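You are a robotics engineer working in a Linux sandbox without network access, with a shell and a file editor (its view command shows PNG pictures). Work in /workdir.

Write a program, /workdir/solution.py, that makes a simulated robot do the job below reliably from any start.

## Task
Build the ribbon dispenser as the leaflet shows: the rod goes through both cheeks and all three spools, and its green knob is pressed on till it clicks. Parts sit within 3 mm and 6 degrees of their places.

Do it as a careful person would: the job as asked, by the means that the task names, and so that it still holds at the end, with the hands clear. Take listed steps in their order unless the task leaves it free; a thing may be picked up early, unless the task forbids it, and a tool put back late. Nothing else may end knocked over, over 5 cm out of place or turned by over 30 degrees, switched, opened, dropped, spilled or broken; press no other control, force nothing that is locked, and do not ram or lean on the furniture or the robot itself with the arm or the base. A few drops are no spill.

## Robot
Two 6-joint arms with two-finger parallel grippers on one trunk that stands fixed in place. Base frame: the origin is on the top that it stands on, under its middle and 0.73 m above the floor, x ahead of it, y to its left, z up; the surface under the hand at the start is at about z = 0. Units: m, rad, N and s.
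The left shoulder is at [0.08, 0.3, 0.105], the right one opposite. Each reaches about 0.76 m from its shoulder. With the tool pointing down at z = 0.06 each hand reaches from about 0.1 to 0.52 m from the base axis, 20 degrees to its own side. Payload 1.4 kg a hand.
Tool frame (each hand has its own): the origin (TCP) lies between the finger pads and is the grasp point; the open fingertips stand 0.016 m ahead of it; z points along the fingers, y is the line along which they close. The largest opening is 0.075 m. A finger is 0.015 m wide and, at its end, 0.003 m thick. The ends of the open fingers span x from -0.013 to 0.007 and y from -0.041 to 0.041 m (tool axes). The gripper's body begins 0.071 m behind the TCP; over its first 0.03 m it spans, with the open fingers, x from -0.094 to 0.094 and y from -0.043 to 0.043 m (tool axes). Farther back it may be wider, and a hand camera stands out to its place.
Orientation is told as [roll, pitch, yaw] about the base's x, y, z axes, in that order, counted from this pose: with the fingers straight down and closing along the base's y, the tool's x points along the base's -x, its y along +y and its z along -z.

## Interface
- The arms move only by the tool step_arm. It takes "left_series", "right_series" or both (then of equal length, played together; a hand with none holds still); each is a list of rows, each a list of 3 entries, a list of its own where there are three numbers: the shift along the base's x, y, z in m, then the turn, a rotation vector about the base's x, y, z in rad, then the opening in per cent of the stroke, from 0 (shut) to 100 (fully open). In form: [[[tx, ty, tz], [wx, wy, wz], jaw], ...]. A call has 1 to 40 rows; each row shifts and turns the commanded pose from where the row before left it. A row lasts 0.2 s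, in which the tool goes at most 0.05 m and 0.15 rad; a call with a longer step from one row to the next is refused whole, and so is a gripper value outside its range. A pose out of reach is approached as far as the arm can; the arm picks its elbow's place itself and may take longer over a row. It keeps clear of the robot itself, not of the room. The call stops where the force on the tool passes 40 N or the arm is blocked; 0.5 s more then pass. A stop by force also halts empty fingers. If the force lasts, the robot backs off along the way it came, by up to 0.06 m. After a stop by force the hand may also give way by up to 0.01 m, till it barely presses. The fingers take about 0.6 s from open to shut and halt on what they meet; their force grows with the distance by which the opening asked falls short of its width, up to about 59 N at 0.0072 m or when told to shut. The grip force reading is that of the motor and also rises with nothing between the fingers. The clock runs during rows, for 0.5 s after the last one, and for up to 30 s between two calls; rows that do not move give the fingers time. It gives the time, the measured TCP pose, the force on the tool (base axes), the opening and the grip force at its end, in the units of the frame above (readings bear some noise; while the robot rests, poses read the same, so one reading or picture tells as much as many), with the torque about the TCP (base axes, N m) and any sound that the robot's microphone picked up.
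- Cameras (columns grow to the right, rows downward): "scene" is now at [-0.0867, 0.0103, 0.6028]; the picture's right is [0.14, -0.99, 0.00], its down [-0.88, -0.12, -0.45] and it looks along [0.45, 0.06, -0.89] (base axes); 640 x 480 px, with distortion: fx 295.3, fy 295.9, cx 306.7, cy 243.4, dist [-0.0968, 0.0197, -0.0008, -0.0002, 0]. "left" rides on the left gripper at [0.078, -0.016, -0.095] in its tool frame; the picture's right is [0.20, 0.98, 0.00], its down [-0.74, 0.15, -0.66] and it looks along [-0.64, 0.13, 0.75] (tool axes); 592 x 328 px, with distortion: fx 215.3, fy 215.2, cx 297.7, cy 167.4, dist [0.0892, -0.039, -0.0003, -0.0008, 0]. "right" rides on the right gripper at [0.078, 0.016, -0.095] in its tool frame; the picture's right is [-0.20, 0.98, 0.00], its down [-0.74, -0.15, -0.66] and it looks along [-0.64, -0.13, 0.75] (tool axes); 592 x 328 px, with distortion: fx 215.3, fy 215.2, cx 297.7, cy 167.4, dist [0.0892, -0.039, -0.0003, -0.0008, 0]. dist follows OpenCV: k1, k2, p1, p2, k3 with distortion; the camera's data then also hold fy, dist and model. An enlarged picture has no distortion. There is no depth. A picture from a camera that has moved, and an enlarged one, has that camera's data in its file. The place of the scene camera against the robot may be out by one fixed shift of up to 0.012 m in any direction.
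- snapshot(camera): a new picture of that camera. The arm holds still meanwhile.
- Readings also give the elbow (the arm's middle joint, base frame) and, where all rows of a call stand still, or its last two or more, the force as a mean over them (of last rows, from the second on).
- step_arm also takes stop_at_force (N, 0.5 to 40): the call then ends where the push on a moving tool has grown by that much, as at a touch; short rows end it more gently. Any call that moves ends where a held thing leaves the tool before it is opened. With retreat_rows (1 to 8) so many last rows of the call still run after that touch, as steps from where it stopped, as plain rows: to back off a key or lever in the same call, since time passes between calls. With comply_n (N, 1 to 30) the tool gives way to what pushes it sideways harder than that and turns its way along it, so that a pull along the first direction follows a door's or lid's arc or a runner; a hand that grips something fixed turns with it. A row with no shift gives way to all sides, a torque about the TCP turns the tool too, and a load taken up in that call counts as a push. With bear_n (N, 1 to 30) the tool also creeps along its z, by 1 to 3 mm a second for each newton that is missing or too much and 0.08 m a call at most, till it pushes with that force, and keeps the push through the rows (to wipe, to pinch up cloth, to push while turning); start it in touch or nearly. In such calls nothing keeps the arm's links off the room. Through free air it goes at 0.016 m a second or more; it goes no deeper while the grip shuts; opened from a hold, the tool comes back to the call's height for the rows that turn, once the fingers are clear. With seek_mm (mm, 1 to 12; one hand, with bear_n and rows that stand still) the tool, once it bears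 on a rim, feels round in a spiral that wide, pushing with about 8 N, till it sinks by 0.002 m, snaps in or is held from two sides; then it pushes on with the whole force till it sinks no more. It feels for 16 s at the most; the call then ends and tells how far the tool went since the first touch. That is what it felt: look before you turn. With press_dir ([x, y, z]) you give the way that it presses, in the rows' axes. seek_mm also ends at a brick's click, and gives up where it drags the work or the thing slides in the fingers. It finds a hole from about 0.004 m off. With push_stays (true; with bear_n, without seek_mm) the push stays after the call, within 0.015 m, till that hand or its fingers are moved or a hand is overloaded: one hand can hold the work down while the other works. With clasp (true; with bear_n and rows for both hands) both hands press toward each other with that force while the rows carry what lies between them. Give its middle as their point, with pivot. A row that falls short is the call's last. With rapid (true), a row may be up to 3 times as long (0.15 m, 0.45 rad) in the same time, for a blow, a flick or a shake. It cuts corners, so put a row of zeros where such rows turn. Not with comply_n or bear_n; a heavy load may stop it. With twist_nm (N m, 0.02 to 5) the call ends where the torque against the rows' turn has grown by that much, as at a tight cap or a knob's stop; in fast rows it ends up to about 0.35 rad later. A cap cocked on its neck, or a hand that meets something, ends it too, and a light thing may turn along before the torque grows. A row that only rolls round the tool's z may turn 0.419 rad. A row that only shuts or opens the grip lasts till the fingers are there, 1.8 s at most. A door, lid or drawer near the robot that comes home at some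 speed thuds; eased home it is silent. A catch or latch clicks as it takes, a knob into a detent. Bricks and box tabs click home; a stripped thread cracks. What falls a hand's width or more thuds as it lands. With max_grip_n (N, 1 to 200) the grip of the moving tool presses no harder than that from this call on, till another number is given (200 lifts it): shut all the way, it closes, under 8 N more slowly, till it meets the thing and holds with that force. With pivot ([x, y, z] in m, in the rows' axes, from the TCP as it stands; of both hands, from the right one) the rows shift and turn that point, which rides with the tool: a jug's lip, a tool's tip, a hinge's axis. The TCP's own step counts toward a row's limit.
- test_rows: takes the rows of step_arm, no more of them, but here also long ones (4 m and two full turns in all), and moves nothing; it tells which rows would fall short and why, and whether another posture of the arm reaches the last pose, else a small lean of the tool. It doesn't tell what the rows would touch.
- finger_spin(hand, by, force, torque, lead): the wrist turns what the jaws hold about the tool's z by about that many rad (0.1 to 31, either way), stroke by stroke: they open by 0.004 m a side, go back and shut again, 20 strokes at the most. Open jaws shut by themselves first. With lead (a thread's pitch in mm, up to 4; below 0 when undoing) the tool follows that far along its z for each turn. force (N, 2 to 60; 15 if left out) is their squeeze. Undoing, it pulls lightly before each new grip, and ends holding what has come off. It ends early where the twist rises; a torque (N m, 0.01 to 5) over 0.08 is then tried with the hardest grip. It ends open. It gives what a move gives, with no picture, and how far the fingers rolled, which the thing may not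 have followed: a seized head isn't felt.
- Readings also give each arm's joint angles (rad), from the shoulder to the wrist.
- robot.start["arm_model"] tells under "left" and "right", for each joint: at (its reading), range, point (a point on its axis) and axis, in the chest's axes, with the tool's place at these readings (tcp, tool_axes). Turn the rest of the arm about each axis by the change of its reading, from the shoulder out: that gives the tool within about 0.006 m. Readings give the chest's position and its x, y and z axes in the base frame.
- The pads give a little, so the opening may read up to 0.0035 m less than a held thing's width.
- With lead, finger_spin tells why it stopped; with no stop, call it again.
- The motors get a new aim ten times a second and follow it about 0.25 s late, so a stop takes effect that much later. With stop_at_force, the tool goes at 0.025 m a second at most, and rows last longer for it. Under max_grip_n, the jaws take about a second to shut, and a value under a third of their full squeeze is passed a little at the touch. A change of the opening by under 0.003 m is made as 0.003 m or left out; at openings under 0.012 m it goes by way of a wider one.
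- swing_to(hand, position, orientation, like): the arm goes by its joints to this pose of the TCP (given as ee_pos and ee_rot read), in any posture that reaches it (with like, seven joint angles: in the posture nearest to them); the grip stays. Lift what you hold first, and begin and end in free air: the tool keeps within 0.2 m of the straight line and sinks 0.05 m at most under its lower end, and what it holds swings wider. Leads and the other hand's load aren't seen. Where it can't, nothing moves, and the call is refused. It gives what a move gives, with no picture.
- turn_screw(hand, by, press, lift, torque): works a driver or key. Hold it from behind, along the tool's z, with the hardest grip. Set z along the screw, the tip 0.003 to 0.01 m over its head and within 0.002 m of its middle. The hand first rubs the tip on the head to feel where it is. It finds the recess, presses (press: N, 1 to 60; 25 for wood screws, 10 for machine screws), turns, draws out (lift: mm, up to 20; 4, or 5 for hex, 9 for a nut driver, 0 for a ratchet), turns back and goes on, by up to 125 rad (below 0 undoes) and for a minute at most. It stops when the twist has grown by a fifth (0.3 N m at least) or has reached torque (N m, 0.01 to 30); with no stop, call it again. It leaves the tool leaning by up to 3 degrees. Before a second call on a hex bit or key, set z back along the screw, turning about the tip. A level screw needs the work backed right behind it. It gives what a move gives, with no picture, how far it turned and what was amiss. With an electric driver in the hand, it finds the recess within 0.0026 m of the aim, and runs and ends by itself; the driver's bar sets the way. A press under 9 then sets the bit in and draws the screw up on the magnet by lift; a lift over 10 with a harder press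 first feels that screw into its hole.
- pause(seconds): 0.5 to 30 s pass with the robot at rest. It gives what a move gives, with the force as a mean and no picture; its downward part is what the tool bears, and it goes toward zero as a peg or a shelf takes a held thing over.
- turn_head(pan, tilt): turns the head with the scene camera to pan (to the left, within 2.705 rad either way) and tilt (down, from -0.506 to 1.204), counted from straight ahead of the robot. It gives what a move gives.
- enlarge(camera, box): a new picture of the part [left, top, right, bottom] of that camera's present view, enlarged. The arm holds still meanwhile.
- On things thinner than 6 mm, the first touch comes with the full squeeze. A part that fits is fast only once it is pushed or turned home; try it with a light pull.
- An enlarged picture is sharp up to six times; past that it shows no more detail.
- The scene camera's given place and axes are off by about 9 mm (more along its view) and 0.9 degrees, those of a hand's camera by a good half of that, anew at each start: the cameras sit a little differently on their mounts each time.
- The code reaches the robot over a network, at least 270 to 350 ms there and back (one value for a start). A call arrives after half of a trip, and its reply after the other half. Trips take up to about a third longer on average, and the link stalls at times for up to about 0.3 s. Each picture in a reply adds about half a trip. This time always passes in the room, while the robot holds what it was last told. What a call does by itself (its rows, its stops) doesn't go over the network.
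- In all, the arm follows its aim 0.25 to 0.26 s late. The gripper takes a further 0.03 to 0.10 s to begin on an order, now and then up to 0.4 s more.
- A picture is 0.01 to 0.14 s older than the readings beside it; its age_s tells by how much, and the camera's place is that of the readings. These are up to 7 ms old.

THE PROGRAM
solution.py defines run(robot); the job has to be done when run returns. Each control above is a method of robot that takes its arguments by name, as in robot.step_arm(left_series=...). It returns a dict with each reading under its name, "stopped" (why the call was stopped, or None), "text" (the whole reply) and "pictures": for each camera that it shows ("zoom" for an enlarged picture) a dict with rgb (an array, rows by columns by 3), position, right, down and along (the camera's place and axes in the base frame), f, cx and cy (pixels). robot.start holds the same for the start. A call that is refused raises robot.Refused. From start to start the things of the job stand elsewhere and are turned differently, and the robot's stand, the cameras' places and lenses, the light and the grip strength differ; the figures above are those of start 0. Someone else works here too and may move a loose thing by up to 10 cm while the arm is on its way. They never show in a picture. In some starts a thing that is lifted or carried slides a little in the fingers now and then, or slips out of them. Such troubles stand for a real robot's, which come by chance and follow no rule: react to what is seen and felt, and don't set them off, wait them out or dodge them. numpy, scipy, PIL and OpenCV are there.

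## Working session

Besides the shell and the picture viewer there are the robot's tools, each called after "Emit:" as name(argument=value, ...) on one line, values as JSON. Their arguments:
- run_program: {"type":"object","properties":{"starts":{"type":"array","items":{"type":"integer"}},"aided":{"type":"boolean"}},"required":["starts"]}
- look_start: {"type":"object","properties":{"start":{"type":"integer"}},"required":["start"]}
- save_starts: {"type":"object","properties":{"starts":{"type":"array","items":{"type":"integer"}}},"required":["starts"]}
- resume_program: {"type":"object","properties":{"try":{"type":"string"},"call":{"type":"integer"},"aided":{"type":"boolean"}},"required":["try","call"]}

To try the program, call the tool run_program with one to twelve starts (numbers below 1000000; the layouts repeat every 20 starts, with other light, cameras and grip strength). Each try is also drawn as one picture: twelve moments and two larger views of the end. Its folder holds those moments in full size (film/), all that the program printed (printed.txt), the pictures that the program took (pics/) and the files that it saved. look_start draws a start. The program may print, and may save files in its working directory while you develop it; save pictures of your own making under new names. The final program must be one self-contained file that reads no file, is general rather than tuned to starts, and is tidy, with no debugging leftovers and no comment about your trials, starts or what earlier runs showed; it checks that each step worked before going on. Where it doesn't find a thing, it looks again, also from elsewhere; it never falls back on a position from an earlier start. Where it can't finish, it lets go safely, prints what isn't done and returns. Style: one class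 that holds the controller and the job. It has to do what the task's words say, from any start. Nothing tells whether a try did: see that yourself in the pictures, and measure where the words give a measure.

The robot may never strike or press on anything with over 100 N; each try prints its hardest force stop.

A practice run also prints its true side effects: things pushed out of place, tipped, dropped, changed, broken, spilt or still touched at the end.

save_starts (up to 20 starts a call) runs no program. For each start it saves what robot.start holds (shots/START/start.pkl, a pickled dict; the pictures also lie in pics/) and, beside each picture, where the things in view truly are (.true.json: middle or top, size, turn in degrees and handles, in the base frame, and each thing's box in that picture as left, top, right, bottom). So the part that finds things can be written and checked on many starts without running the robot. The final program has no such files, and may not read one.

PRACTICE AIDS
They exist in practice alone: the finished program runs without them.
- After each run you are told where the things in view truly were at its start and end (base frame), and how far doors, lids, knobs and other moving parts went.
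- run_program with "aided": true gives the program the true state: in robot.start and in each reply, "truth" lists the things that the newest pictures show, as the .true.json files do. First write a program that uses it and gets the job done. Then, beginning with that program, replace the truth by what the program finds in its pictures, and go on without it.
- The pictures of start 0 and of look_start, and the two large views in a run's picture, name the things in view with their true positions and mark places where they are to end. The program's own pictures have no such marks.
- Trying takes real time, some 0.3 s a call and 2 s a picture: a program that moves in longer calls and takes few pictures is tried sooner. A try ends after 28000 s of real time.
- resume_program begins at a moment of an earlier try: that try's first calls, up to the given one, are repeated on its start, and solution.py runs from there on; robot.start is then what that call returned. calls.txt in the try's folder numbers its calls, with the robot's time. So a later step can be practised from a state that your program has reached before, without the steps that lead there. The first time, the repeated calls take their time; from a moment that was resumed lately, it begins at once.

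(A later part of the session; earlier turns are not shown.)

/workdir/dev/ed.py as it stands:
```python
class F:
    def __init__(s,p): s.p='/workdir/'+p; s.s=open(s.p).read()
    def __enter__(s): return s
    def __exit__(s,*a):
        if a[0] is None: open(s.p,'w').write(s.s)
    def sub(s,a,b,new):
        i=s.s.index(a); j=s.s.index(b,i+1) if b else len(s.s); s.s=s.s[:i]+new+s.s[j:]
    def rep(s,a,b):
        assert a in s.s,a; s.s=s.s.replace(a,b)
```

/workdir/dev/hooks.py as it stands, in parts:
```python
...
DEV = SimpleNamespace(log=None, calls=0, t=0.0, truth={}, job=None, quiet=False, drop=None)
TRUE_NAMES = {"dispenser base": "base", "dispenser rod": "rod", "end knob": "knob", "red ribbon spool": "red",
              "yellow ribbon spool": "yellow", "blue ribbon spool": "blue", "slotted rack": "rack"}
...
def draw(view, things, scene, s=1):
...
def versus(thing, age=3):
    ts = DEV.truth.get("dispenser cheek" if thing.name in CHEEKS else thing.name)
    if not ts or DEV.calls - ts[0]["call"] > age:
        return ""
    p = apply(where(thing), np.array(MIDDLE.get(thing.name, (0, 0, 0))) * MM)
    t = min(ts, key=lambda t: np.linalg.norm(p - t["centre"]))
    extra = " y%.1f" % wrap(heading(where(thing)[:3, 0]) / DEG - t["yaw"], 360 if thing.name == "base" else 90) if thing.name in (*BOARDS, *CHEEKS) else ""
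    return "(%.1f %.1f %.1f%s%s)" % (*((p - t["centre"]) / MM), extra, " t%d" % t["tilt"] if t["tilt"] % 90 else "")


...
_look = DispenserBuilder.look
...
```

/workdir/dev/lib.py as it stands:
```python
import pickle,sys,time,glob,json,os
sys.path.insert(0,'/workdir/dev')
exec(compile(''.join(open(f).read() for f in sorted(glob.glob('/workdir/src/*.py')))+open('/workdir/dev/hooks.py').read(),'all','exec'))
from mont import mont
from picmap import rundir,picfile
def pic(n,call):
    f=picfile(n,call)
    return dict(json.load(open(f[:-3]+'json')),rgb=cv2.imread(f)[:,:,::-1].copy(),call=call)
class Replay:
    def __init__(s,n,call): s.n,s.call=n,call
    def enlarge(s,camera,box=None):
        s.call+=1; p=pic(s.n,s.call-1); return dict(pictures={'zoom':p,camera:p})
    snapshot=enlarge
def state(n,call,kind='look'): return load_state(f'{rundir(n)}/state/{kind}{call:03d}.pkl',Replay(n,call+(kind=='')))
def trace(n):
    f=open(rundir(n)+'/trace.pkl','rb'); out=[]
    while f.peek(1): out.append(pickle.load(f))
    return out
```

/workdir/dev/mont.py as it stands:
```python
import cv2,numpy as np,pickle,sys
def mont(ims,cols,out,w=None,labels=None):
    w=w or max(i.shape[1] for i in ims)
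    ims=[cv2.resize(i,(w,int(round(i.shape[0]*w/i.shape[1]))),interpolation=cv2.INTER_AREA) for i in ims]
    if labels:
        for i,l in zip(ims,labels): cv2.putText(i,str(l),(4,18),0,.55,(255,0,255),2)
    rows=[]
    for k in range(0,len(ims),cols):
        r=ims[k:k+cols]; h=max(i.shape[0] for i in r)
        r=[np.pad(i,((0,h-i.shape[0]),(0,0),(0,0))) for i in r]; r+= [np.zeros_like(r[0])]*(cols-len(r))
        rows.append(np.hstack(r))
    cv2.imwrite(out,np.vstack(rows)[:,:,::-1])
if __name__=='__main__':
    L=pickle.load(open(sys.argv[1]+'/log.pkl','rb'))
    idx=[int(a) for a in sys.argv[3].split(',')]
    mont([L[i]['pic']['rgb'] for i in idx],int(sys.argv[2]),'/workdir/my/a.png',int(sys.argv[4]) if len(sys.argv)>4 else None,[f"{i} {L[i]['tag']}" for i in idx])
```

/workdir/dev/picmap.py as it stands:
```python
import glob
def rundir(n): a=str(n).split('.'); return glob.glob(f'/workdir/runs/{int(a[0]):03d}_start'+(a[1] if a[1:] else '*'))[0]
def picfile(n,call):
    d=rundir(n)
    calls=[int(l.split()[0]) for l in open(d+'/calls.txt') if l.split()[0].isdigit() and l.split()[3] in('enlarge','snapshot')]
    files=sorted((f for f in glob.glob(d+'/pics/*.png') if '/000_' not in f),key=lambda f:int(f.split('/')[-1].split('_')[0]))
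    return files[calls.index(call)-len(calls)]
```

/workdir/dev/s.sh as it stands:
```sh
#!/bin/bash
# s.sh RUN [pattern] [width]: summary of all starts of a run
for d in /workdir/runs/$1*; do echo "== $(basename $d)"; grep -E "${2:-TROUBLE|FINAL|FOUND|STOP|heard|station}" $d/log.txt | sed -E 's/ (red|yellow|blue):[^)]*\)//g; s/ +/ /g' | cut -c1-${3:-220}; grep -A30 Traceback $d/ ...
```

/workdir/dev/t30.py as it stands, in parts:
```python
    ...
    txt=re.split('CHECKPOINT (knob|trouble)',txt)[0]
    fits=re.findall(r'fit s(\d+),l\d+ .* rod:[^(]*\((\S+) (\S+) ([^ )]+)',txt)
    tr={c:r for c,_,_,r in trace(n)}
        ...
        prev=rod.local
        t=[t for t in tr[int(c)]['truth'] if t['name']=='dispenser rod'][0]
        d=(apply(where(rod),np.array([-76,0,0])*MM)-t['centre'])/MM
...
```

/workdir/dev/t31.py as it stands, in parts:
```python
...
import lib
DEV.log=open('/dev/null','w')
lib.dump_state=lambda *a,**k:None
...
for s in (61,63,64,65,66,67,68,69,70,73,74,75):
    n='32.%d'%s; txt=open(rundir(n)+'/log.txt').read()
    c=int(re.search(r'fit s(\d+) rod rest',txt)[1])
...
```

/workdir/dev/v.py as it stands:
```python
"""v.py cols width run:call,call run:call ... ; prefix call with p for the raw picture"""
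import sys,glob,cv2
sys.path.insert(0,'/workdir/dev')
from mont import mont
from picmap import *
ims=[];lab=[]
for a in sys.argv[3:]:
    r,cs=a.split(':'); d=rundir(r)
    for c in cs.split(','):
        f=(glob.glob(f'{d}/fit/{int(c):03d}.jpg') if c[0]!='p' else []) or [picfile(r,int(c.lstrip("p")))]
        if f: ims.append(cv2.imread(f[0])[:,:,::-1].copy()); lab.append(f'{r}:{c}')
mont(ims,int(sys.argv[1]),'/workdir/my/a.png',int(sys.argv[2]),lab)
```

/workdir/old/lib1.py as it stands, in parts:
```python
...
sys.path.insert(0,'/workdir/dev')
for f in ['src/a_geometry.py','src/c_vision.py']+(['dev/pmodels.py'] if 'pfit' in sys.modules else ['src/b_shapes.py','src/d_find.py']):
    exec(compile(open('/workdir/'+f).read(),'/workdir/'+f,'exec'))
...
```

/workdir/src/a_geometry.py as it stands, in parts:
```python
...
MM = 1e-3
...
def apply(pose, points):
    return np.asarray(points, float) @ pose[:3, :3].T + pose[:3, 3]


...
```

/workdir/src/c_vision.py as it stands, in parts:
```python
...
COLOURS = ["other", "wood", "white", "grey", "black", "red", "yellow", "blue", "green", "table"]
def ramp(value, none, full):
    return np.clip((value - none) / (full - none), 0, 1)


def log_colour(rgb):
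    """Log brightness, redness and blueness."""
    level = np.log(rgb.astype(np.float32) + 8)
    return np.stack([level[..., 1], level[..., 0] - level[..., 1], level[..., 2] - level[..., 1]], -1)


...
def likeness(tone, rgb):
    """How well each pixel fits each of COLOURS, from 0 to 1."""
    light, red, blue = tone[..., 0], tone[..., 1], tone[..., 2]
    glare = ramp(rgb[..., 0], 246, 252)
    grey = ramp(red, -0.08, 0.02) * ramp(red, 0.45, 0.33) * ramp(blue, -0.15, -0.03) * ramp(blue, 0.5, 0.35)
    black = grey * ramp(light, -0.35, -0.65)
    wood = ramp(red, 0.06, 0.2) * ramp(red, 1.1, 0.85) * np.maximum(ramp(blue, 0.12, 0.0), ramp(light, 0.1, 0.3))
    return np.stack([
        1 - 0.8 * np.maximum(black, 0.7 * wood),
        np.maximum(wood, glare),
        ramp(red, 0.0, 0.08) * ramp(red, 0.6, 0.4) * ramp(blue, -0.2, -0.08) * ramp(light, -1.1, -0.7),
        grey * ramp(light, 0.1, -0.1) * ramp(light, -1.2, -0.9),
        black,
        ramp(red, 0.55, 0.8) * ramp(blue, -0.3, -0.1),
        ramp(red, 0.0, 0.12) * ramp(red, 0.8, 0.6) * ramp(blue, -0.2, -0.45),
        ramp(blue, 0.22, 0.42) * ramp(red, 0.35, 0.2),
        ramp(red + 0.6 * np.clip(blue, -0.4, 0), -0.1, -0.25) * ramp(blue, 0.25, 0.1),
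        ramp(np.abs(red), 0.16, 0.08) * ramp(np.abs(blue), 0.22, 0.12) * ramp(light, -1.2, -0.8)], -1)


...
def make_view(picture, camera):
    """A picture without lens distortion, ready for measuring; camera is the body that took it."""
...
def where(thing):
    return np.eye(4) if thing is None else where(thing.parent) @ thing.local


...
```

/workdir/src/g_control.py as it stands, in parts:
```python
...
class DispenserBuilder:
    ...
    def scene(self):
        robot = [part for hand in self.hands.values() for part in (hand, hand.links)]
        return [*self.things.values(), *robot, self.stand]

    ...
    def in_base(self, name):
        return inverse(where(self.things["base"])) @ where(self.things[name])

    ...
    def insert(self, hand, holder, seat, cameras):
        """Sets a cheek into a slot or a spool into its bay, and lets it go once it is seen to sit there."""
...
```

View /workdir/my/a.png

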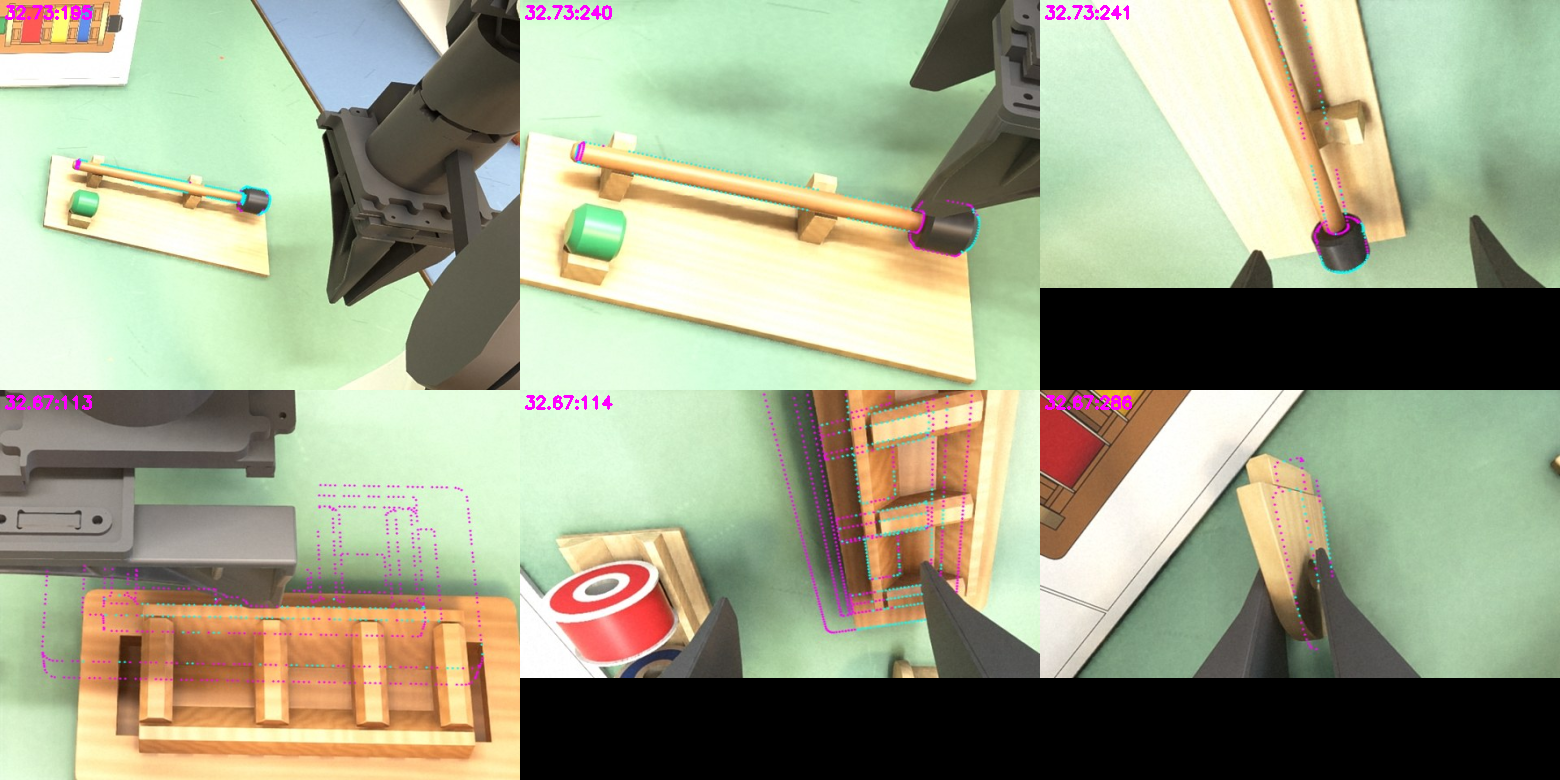

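```bash
cd /workdir && python3 dev/v.py 3 500 32.69:294 32.63:294 32.65:362,386,387 32.64:407; dev/s.sh 032_start6[13569] "KNOB|heard" 110 | head -70
```

```text
== 032_start61
[310 525] KNOB [-82.17 1.07 -1.06] [-93.42 -1.64 2.63] [-0.42 -0.57] [222.61 18.19]
[315 532] KNOB [-82.11 1.6 -1.5 ] [-88.35 -0.31 1.81] [-0.03 2.36] [222.57 18.22]
[320 540] KNOB [-81.45 1.4 -2.25] [-82.63 -1.56 -2.1 ] [ 0.81 -1.47] [222.57 18.22]
[323 543] KNOB [-81.71 1.82 -1.99] [-93.04 -0.56 -0.27] [-0.39 -0.06] [222.66 18.15]
[328 550] KNOB [-81.69 1.91 -2.36] [-87.3 -0.81 -1.48] [0.29 0.1 ] [222.63 18.19]
[332 557] KNOB [-81.15 1.38 -2.97] [-81.95 -0.7 -0.63] [ 0.86 -1.28] [222.63 18.19]
[335 559] KNOB [-81.62 1.73 -2.18] [-93.11 1.38 -0.76] [-0.45 -0. ] [222.71 18.15]
[340 566] KNOB [-81.65 1.9 -2.69] [-86.94 -0.87 -3.22] [0.17 0.06] [222.78 18.07]
[344 573] KNOB [-81.32 1.38 -3.2 ] [-82.14 -1.15 -3.34] [ 0.59 -1.41] [222.78 18.07]
[347 576] KNOB [-81.43 1.61 -2.12] [-93.08 0.04 1.57] [-0.05 -0.32] [222.74 18.14]
[352 582] KNOB [-81.45 1.82 -2.23] [-87.3 -0.14 1.45] [0.01 0.5 ] [222.7 18.17]
[356 590] KNOB [-81.02 1.63 -2.75] [-81.26 -0.71 0.22] [ 0.9 -1.14] [222.7 18.17]
[359 592] KNOB [-81.52 1.61 -2.06] [-93.15 -1.54 -0.35] [ 0.03 -0.37] [222.77 18.12]
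[364 598] KNOB [-81.54 1.9 -2.45] [-85.93 -1.51 -1.37] [-0.09 -0.08] [222.7 18.06]
[368 606] KNOB [-80.92 1.91 -3.07] [-82.27 -2.45 -2.1 ] [ 0.61 -1.45] [222.7 18.06]
[371 608] KNOB [-81.28 1.41 -1.62] [-92.22 2.31 1.1 ] [0.22 0.19] [222.78 18.12]
[376 615] KNOB [-81.22 1.58 -1.64] [-85.31 -0.19 -0.04] [-0.29 -0.19] [222.75 18.17]
[380 622] KNOB [-80.76 1.38 -2.47] [-80.4 0.29 -0.35] [ 1.09 -1.16] [222.75 18.17]
[383 625] KNOB [-81.29 1.29 -0.97] [-92.91 1.99 -1.69] [0.36 0.39] [222.82 18.13]
[388 631] KNOB [-81.25 1.46 -1.48] [-86.47 -0.11 -3.52] [-0.04 0.02] [222.89 18.12]
[392 638] KNOB [-80.82 1.16 -1.98] [-82.7 -0.93 -5.51] [ 0.91 -1.63] [222.89 18.12]
[395 641] KNOB [-81.26 1.35 -1.02] [-91.34 0.3 3.98] [-0.1 0.01] [222.85 18.14]
[400 647] KNOB [-81.34 1.35 -1.07] [-86.45 0.18 2.26] [0.03 0.31] [222.9 18.05]
[404 654] KNOB [-81.54 1.35 -0.97] [-77.11 -0.27 1.97] [ 0.29 -0.63] [222.9 18.05]
[410 663] step 3 l [224.4 100.8 62.1] F[ 0.2 12.4 1.2] g22.9/56 r [221.2 -55.6 63.2] F[ -0.6 -12.9 -0.4] g22.7
== 032_start63
[335 578] KNOB [-82.72 -0.89 0.68] [-94.92 -1.72 5.9 ] [-0.11 0.16] [220. 17.1]
[340 585] KNOB [-82.73 -0.77 1.43] [-89.8 -0.18 1.02] [0.38 1.41] [220.02 17.08]
[345 594] KNOB [-82.52 -0.87 1.16] [-83.57 -1.5 -2.78] [ 0.77 -1.58] [220.02 17.08]
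[348 596] KNOB [-82.53 -0.8 1.15] [-92.94 -0.93 -2.22] [-0.13 -0.81] [220.05 17.06]
[353 603] KNOB [-82.52 -0.64 1.36] [-88.65 0.86 -0.06] [0.03 0.44] [220.05 17.06]
[358 612] KNOB [-82.2 -0.31 0.92] [-80.74 0.55 0.03] [ 0.77 -1.04] [220.05 17.06]
[361 615] KNOB [-82.42 -0.61 0.74] [-91.49 0.22 -1.41] [-0.14 -0.5 ] [220.08 17.04]
[365 620] KNOB [-82.41 -0.39 0.47] [-88.9 0.27 0.3 ] [-0.03 1.37] [220.03 17.03]
[370 630] KNOB [-82.19 -0.7 0.03] [-83.32 -0.41 -3.45] [ 0.71 -1.48] [220.03 17.03]
[373 632] KNOB [-82.26 -0.52 0.48] [-93.7 0.12 1.41] [-0.05 0.1 ] [220.06 17.05]
[378 639] KNOB [-82.25 -0.36 0.48] [-87.56 -0.19 -1.12] [-0.06 -0.08] [220.04 17.04]
[382 647] KNOB [-82.27 -0.36 0.92] [-76.48 0.51 1.79] [-0.05 -0.22] [220.04 17.04]
[389 658] step 3 l [228.5 99.2 59.6] F[-0.6 14.6 0.5] g22.9/51 r [221.7 -65.7 56.4] F[ 2.4 -13.1 1. ] g22.6/52
== 032_start65
[382 634] KNOB [-82.77 0.52 -1.95] [-94.42 1.17 5.3 ] [-0.42 3.41] [218.05 7.91]
[387 641] KNOB [-82.72 0.45 -1.53] [-87.09 -1.07 -0.21] [-0.22 0.04] [218.16 7.96]
[391 650] KNOB [-82.7 0.36 -1.86] [-76.58 0.57 -0.36] [ 0.2 -0.1] [218.16 7.96]
[400 664] step 3 l [217.2 88. 67. ] F[-0.3 16.9 4.2] g22.1/55 r [214.3 -65.2 65.9] F[ -0.9 -17.6 -0.1] g22.4/5
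== 032_start66
[428 691] KNOB [-82.4 1.95 -4.93] [-96.59 0.85 3.17] [-0.13 -0.3 ] [221.05 16.59]
[434 699] KNOB [-82.37 2.19 -5.2 ] [-88.65 -0.6 -0.32] [0.18 0.76] [221.13 16.59]
[439 707] KNOB [-82.36 1.99 -5.2 ] [-77.14 0.05 -0.23] [ 0.25 -0.24] [221.13 16.59]
[444 715] step 3 l [224.7 95.6 62.9] F[-0.3 10.6 0.2] g23.0/57 r [224.2 -62.3 57.9] F[ -1.9 -10. -0.8] g22.5/5
== 032_start69
[314 560] KNOB [-83.13 1.76 -4.43] [-93.8 -0.43 -0.19] [-0.4 -0.02] [233.82 0.03]
[319 566] KNOB [-83.08 1.88 -4.58] [-87.57 1.6 0.31] [-0.07 0.37] [233.77 0.09]
[323 574] KNOB [-83.08 1.57 -4.58] [-78.23 -0.4 -0.66] [ 0.01 -0.35] [233.77 0.09]
[328 582] step 3 l [232.7 83.8 62.6] F[-0.2 11.4 -1.5] g22.9/52 r [239.7 -79.1 56.7] F[ -1.5 -11.2 0.3] g22.6/
```

View /workdir/my/a.png

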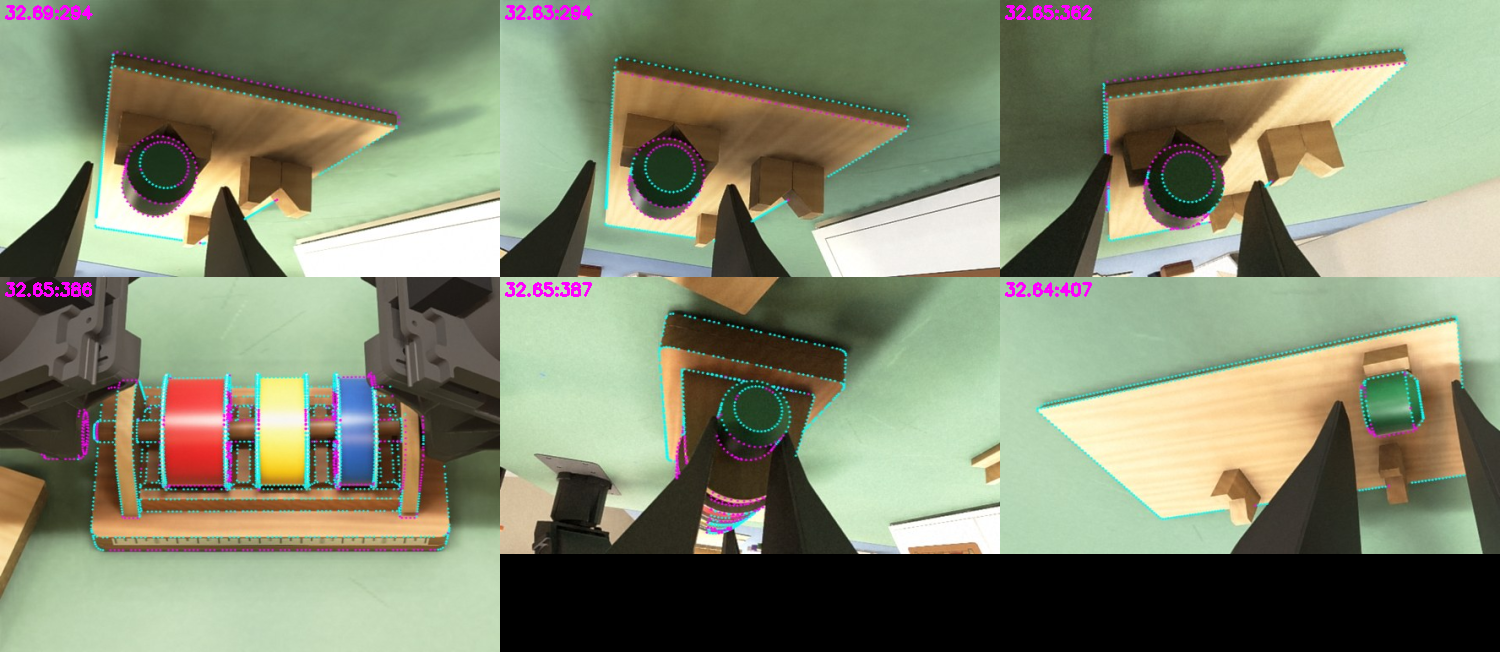

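```bash
cd /workdir && PYTHONPATH=dev python3 - <<'E'
from ed import F
with F('src/c_vision.py') as f:
    f.rep("""        ramp(red + 0.6 * np.clip(blue, -0.4, 0), -0.1, -0.25) * ramp(blue, 0.25, 0.1),""","""        np.maximum(green, 0.4 * ramp(light, -0.35, -0.65) * ramp(red, 0.45, 0.33)),""")
    f.rep("""    return np.stack([
        1 - 0.8""","""    green = ramp(red + 0.6 * np.clip(blue, -0.4, 0), -0.1, -0.25) * ramp(blue, 0.25, 0.1)
    return np.stack([
        1 - 0.8""")
    f.rep('''"""How well each pixel fits each of COLOURS, from 0 to 1."""''','''"""How well each pixel fits each of COLOURS, from 0 to 1. The glossy green knob looks dark under a hand."""''')
E
cat > dev/t32.py <<'E'
import sys,re
sys.path.insert(0,'/workdir/dev')
from lib import *
import lib
DEV.log=open('/dev/null','w')
lib.dump_state=lambda *a,**k:None
lib.fit_report=lambda *a:''
ims=[];lab=[]
for s in sys.argv[1:]:
    n='32.'+s; txt=open(rundir(n)+'/log.txt').read()
    txt=txt[txt.index('CHECKPOINT both held'):]
    tr={c:r for c,_,_,r in trace(n)}; prev=None
    for c in map(int,re.findall(r'fit s(\d+),l\d+ ',txt)):
        job=state(n,c); k=job.things['knob']
        if prev is not None: k.local=k.expected=prev
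        lib._look(job,*job.extra[0]); prev=k.local
        T={t['name']:np.array(t['centre']) for t in tr[c]['truth']+tr[c+1]['truth']}
        ch=max([t['centre'] for t in tr[c]['truth'] if t['name']=='dispenser cheek'],key=lambda p:p[1])
        R=where(job.things['base'])[:3,:3]
        print(s,c,'est',job.in_base('knob')[:3,3]/MM-[0,0,48.6],'mouth',apply(job.in_base("knob"), 11 * MM * X)[1:] / MM - [0,48.6],'true',(T.get('end knob',np.zeros(3))-T['dispenser base']*[1,1,0])@R/MM-[0,0,48.6],'rod',((T['dispenser rod']-T['dispenser base']*[1,1,0])@R/MM-[0,0,48.6])[1:],ch[2],[int(100*a/max(b,1)) for a,b in k.seen_by.values()])
    for cam,cc in (('scene',c),('left',c+1)):
        ims.append(draw(make_view(pic(n,cc),job.cameras[cam]),[k,job.things['rod'],job.things['cheek 1']],job.scene())); lab.append(s)
mont(ims,4,'/workdir/my/a.png',400,lab)
E
python3 dev/t32.py 61 63 66 69
```

```text
61 309 est [-104.37   -1.52    2.74] mouth [-1.59  2.68] true [-105.     -1.39    2.4 ] rod [1.02 0.4 ] 0.04 [83, 89]
61 314 est [-97.38   0.07   0.42] mouth [0.1 0.6] true [-98.    -0.36   0.4 ] rod [1.02 0.4 ] 0.04 [74, 91]
61 322 est [-102.13   -0.13   -1.33] mouth [-0.17 -1.66] true [-102.     -0.44   -1.6 ] rod [1.02 0.4 ] 0.04 [74, 86]
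61 327 est [-96.25  -0.51  -2.63] mouth [-0.43 -2.92] true [-96.    -0.46  -2.6 ] rod [1.02 0.4 ] 0.04 [68, 90]
61 334 est [-102.15    1.95   -1.86] mouth [ 1.92 -2.2 ] true [-102.01    1.48   -2.6 ] rod [1.03 0.4 ] 0.04 [77, 88]
61 339 est [-96.    -0.65  -4.34] mouth [-0.58 -4.67] true [-96.    -0.49  -4.6 ] rod [1.03 0.4 ] 0.04 [50, 89]
61 346 est [-102.34    0.43    0.65] mouth [0.45 0.25] true [-102.      0.46    0.4 ] rod [1.03 0.4 ] 0.04 [68, 89]
61 351 est [-96.12   0.23   0.15] mouth [ 0.3  -0.11] true [-96.     0.47   0.4 ] rod [1.03 0.4 ] 0.04 [68, 88]
61 358 est [-102.22   -1.16   -1.24] mouth [-1.11 -1.67] true [-101.99   -1.57   -1.6 ] rod [1.03 0.4 ] 0.04 [70, 88]
61 363 est [-95.11  -1.14  -2.25] mouth [-1.09 -2.57] true [-94.99  -1.54  -2.6 ] rod [1.03 0.4 ] 0.04 [53, 87]
61 370 est [-101.33    2.74    0.04] mouth [ 2.86 -0.21] true [-101.02    2.37    0.4 ] rod [1.04 0.4 ] 0.04 [71, 88]
61 375 est [-94.61   0.21  -0.94] mouth [ 0.25 -1.24] true [-95.     0.42  -0.6 ] rod [1.04 0.4 ] 0.04 [57, 87]
61 382 est [-102.04    2.35   -2.82] mouth [ 2.5  -3.09] true [-102.02    2.34   -2.6 ] rod [1.04 0.4 ] 0.04 [70, 93]
61 387 est [-95.45   0.25  -4.7 ] mouth [ 0.31 -5.05] true [-96.     0.35  -4.6 ] rod [1.04 0.4 ] 0.041 [44, 84]
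61 394 est [-100.51    0.78    2.99] mouth [0.86 2.68] true [-101.      0.31    2.4 ] rod [1.04 0.4 ] 0.041 [64, 88]
61 399 est [-95.39   0.51   1.02] mouth [0.59 0.74] true [-95.     0.35   0.4 ] rod [1.04 0.4 ] 0.041 [58, 89]
63 334 est [-105.92   -1.71    5.87] mouth [-1.75  5.9 ] true [-106.01   -1.41    5.4 ] rod [-0.03 -0.6 ] 0.04 [80, 80]
63 339 est [-98.77  -0.01  -0.3 ] mouth [-0.02 -0.25] true [-98.     0.53  -0.6 ] rod [-0.03 -0.6 ] 0.04 [67, 82]
63 347 est [-103.5    -0.84   -2.32] mouth [-0.95 -2.57] true [-103.     -0.49   -2.6 ] rod [-0.03 -0.6 ] 0.04 [68, 83]
63 352 est [-98.39   1.    -0.8 ] mouth [ 0.94 -0.88] true [-97.99   1.48  -0.6 ] rod [-0.03 -0.6 ] 0.04 [74, 85]
63 360 est [-102.43    0.24   -1.34] mouth [ 0.16 -1.46] true [-102.      0.43   -1.6 ] rod [-0.03 -0.6 ] 0.04 [65, 86]
63 364 est [-97.94   0.52  -0.97] mouth [ 0.47 -0.98] true [-98.     0.45  -0.6 ] rod [-0.03 -0.6 ] 0.04 [64, 85]
63 372 est [-102.89    0.36    0.42] mouth [0.31 0.18] true [-103.      0.44    0.4 ] rod [-0.03 -0.6 ] 0.04 [70, 82]
63 377 est [-96.88   0.03  -2.02] mouth [-0.01 -2.24] true [-96.     0.39  -2.6 ] rod [-0.02 -0.6 ] 0.04 [67, 85]
66 427 est [-107.59    0.9     3.21] mouth [0.88 3.19] true [-108.02    0.64    3.4 ] rod [ 1.06 -0.6 ] 0.04 [57, 79]
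66 433 est [-99.07  -0.52  -0.81] mouth [-0.47 -0.73] true [-100.     -0.24   -0.6 ] rod [ 1.06 -0.6 ] 0.04 [48, 89]
69 313 est [-104.79   -0.61   -0.1 ] mouth [-0.67 -0.09] true [-105.01   -1.01    0.4 ] rod [0.96 0.4 ] 0.04 [73, 81]
69 318 est [-98.52   1.49   0.21] mouth [1.47 0.3 ] true [-99.     0.87   0.4 ] rod [0.96 0.4 ] 0.04 [80, 82]
```

View /workdir/my/a.png

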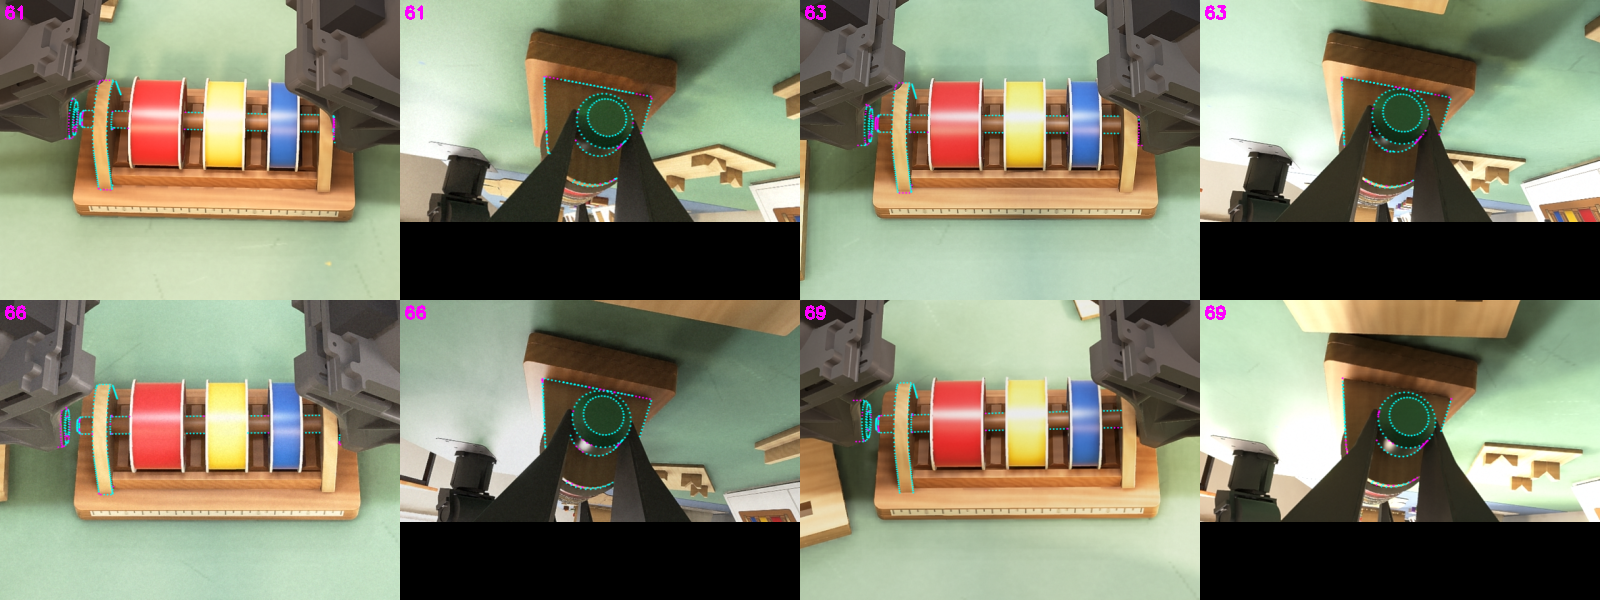

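```bash
cd /workdir && wc -l src/*.py && cat src/a_geometry.py src/b_shapes.py
```

```text
  129 src/a_geometry.py
  107 src/b_shapes.py
  336 src/c_vision.py
  136 src/d_find.py
   83 src/e_arms.py
  138 src/f_plan.py
  858 src/g_control.py
 1787 total
from types import SimpleNamespace

import cv2
import numpy as np
from scipy.spatial import ConvexHull
from scipy.spatial.transform import Rotation

MM = 1e-3
DEG = np.pi / 180
X, Y, Z = np.eye(3)
DOWN = np.diag([-1.0, 1.0, -1.0])


# ---------------------------------------------------------------- poses

def rot(vector):
    return Rotation.from_rotvec(vector).as_matrix()


def rotvec(matrix):
    return Rotation.from_matrix(matrix).as_rotvec()


def frame(position=(0, 0, 0), axes=None):
    pose = np.eye(4)
    pose[:3, 3] = position
    if axes is not None:
        pose[:3, :3] = axes
    return pose


def inverse(pose):
    return frame(-pose[:3, :3].T @ pose[:3, 3], pose[:3, :3].T)


def apply(pose, points):
    return np.asarray(points, float) @ pose[:3, :3].T + pose[:3, 3]


def nudge(pose, twist):
    """Shifts a pose and turns it about its own origin, both in the world's axes."""
    return frame(pose[:3, 3] + twist[:3], rot(twist[3:]) @ pose[:3, :3])


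def twist_to(pose, goal):
    return np.r_[goal[:3, 3] - pose[:3, 3], rotvec(goal[:3, :3] @ pose[:3, :3].T)]


def unit(vector):
    return vector / np.maximum(np.linalg.norm(vector, axis=-1, keepdims=True), 1e-12)


def wrap(angle, period=2 * np.pi):
    return (angle + period / 2) % period - period / 2


def heading(vector):
    return np.arctan2(vector[1], vector[0])


def grid(*ranges):
    return np.stack(np.meshgrid(*ranges, indexing="ij"), -1).reshape(-1, len(ranges))


def turn_between(a, b):
    """The smallest turn that takes direction a to direction b."""
    axis = np.cross(a, b)
    return rot(unit(axis) * np.arctan2(np.linalg.norm(axis), a @ b))


# ---------------------------------------------------------------- shapes
# A shape is a few convex solids and points along the edges that a camera may see. Sizes are in mm.

def edge_points(a, b, spacing=2.0):
    count = max(1, int(round(np.linalg.norm(b - a) / spacing)))
    share = (np.arange(count) + 0.5) / count
    return np.c_[(a + share[:, None] * (b - a)) * MM, np.tile(unit(b - a), (count, 1))]


def solid(corners, colour, outlined=True):
    """A convex solid. Its gentle edges keep both face normals, since they show only in outline."""
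    hull = ConvexHull(np.array(corners, float))
    edges = [np.zeros((0, 12))]
    for face, others in enumerate(hull.neighbors if outlined else []):
        for k, other in enumerate(others):
            near, far = hull.equations[[face, other], :3]
            if other < face or near @ far > 0.99999:
                continue
            points = edge_points(*hull.points[np.delete(hull.simplices[face], k)])
            normals = np.r_[near, far] if near @ far > np.cos(20 * DEG) else np.zeros(6)
            edges.append(np.c_[points, np.tile(normals, (len(points), 1))])
    planes = np.unique(np.round(hull.equations, 4), axis=0) * [1, 1, 1, MM]
    corners = hull.points[hull.vertices] * MM
    middle = (corners.min(0) + corners.max(0)) / 2
    body = SimpleNamespace(planes=planes, colour=colour, corners=corners, middle=middle,
                           radius=np.linalg.norm(corners - middle, axis=1).max())
    return SimpleNamespace(solids=[body], edges=np.vstack(edges))


def drawn(points):
    """A closed line on a surface, such as the rim of a hole."""
    points = np.array(points, float)
    edges = np.vstack([edge_points(a, b) for a, b in zip(points, np.roll(points, -1, 0))])
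    return SimpleNamespace(solids=[], edges=np.c_[edges, np.zeros((len(edges), 6))])


def union(*shapes):
    return SimpleNamespace(solids=[s for shape in shapes for s in shape.solids],
                           edges=np.vstack([shape.edges for shape in shapes]))


def prism(outline, axis, low, high, colour, outlined=True):
    return solid([np.insert(np.array(p, float), axis, w) for p in outline for w in (low, high)], colour, outlined)


def rectangle(half_x, half_y, x=0.0, y=0.0):
    return [(x + a * half_x, y + b * half_y) for a, b in ((1, 1), (-1, 1), (-1, -1), (1, -1))]


def ring(x, radius, sides=40):
    return [(x, radius * np.cos(a), radius * np.sin(a)) for a in np.arange(sides) * 2 * np.pi / sides]


def lathe(profile, colour):
    return solid([p for x, radius in profile for p in ring(x, radius)], colour)


def mirrored(outline):
    return list(outline) + [(-a, b) for a, b in outline]


# Every part has its x axis along the rod, pointing from the knob's end to the black head's end.

PLATE = 18.0
HOLE = 30.6
TAB = 10.0
AXIS = (PLATE + HOLE) * MM
ROD_HEIGHT = AXIS - 0.8 * MM
SLOT = 66.0 * MM
ROD = 163.0 * MM     # from the middle of the head to the tip
SPOOLS = {"red": (30, -34), "yellow": (24, 6), "blue": (18, 40)}     # width and middle of the bay
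CHEEKS = ("cheek 1", "cheek 2")
BOARDS = {"base": (85, 40), "rod rest": (100, 45), "rack": (42, 40), "spool rest": (85, 35)}


def trough(half_length, floor, bottom, outside):
    outline = [(floor, bottom), (outside, bottom), (outside, bottom + 14), (floor + 13.8, bottom + 14)]
    return [prism([(side * y, z) for y, z in outline], 0, -half_length, half_length, "wood") for side in (1, -1)]


def slots(x, z):
    return [drawn([(*p, z) for p in rectangle(4.25, 20.3, side * x)]) for side in (1, -1)]


def base_shape():
    outline = [(a * (80 + 5 * np.cos(t)), b * (35 + 5 * np.sin(t)))
               for a in (1, -1) for b in (1, -1) for t in np.linspace(0, np.pi / 2, 7)]
    section = mirrored([(6.05, PLATE), (6.05, PLATE + 12.8), (3.05, PLATE + 16.85)])
    dividers = [prism([(x + dx, z) for dx, z in section], 1, -20, 20, "wood") for x in (-55.5, -12.5, 24.5, 55.5)]
    return union(prism(outline, 2, PLATE - 15.7, PLATE, "wood"), *trough(61.5, 8.35, PLATE, 27.05), *dividers,
                 *slots(66.05, PLATE))


def cheek_shape():
    arc = [(23.6 * np.cos(t), 23.6 * np.sin(t)) for t in np.linspace(11.8, 168.2, 25) * DEG]
    tab = mirrored([(20, -HOLE), (20, -HOLE - TAB)])
    return union(prism(arc + mirrored([(30.5, -HOLE)]), 0, -4, 4, "wood"), prism(tab, 0, -4, 4, "wood"),
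                 drawn(ring(4, 5.8, 24)), drawn(ring(-4, 5.8, 24)))


def spool_shape(colour):
    half = SPOOLS[colour][0] / 2
    parts = [lathe([(1.3 - half, 25), (half - 1.3, 25)], colour)]
    for side in (1, -1):
        for radius, proud, paint in ((27, 0, "white"), (22.8, 0.02, colour), (13, 0.04, "white")):
            parts.append(lathe([(side * (half - 1.3), radius), (side * (half + proud), radius)], paint))
        parts.append(drawn(ring(side * half, 8, 24)))
    return union(*parts)


def rod_shape():
    return union(lathe([(-163, 3.5), (-161.5, 5), (-11, 5)], "wood"),
                 lathe([(-11, 10), (-9, 12), (7, 12), (11, 8)], "black"))


def knob_shape():
    return union(lathe([(11, 10), (9, 12), (-7, 12), (-11, 8)], "green"), drawn(ring(11, 6.1, 24)))


def rod_rest_shape():
    blocks = [prism([(y + side * a, z) for a, z in section], 0, x - half, x + half, "wood", False)
              for x, y, half, section in ((-62, 26, 5, ((0, 4.5), (0, 16), (8, 24), (13, 24), (13, 4.5))),
                                          (34, 26, 5, ((0, 4.5), (0, 16), (8, 24), (13, 24), (13, 4.5))),
                                          (-70, -24, 9, ((0, 4.5), (10, 15), (15, 15), (15, 4.5))))
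              for side in (1, -1)]
    return union(prism(rectangle(100, 45), 2, 0, 4.5, "wood"), *blocks)


def hand_shape(gap, camera):
    """Fingers, palm, wrist and camera in the tool's frame; only the fingertips' outline is for fitting."""
    sections = ((16, -2.9, 7.7, 2.0), (10, -8.8, 8.7, 2.9), (-5, -20.8, 8.4, 5.2), (-28, -36.2, 9.5, 12.3),
                (-58, -60, 10, 24.4))
    cube = apply(camera, [(x * MM, y * MM, z * MM) for x, y in rectangle(13, 13) for z in (-26, -1)]) / MM
    stalk = [end + [0, y, z] for y, z in rectangle(6, 6) for end in (cube.mean(0), np.array([-44, 0, -120]))]
    parts = [prism(rectangle(47, max(gap / 2 / MM + 25, 43), -37), 2, -85, -58, "black", False),
             prism(rectangle(30, 30, -44), 2, -200, -85, "black", False),
             solid(cube, "black", False), solid(stalk, "black", False)]
    for side in (1, -1):
        for pair in zip(sections, sections[1:]):
            piece = solid([(x, side * (gap / 2 / MM + y), z)
                           for z, low, high, thick in pair for x in (low, high) for y in (0, thick)], "black")
            lengthwise = (np.abs(piece.edges[:, 5]) > 0.1) | (piece.edges[:, 2] > 15.9 * MM)
            piece.edges = piece.edges[lengthwise & (piece.edges[:, 2] > -28 * MM)]
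            parts.append(piece)
    return union(*parts)


def stand_shape(shoulders):
    """The plates under the two arms, of which only the inner ends are for fitting, and the pole of the head."""
    outline = mirrored([(36, 94), (30, 100), (36, -94), (30, -100)])
    plates = union(*[prism(point[:2] / MM + outline, 2, 0, 2, "grey") for point in shoulders])
    plates.edges = plates.edges[np.abs(plates.edges[:, 1]) < abs(shoulders[0][1]) - 0.07]
    foot = [(y, z) for _, y, z in ring(0, 53, 16)]
    pole = [(x, y, z) for back, z in ((0, 45), (-80, 450)) for x, y in rectangle(20, 20, back)]
    return union(plates, prism(foot, 2, 0, 12, "other", False), prism(rectangle(36, 36), 2, 0, 45, "other", False),
                 solid(pole, "other", False),
                 *[prism(rectangle(40, 40, *point[:2] / MM), 2, 2, 150, "other", False) for point in shoulders])


def all_shapes():
    shapes = {"base": base_shape(), "rod": rod_shape(), "knob": knob_shape(), "rod rest": rod_rest_shape(),
              "rack": union(prism(rectangle(42, 40), 2, 0, 15, "wood"), *slots(26, 15)),
              "spool rest": union(prism(rectangle(85, 35), 2, 0, 4, "wood"), *trough(85, 6.4, 4, 25))}
    shapes.update({name: cheek_shape() for name in CHEEKS})
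    shapes.update({name: spool_shape(name) for name in SPOOLS})
    return shapes
```

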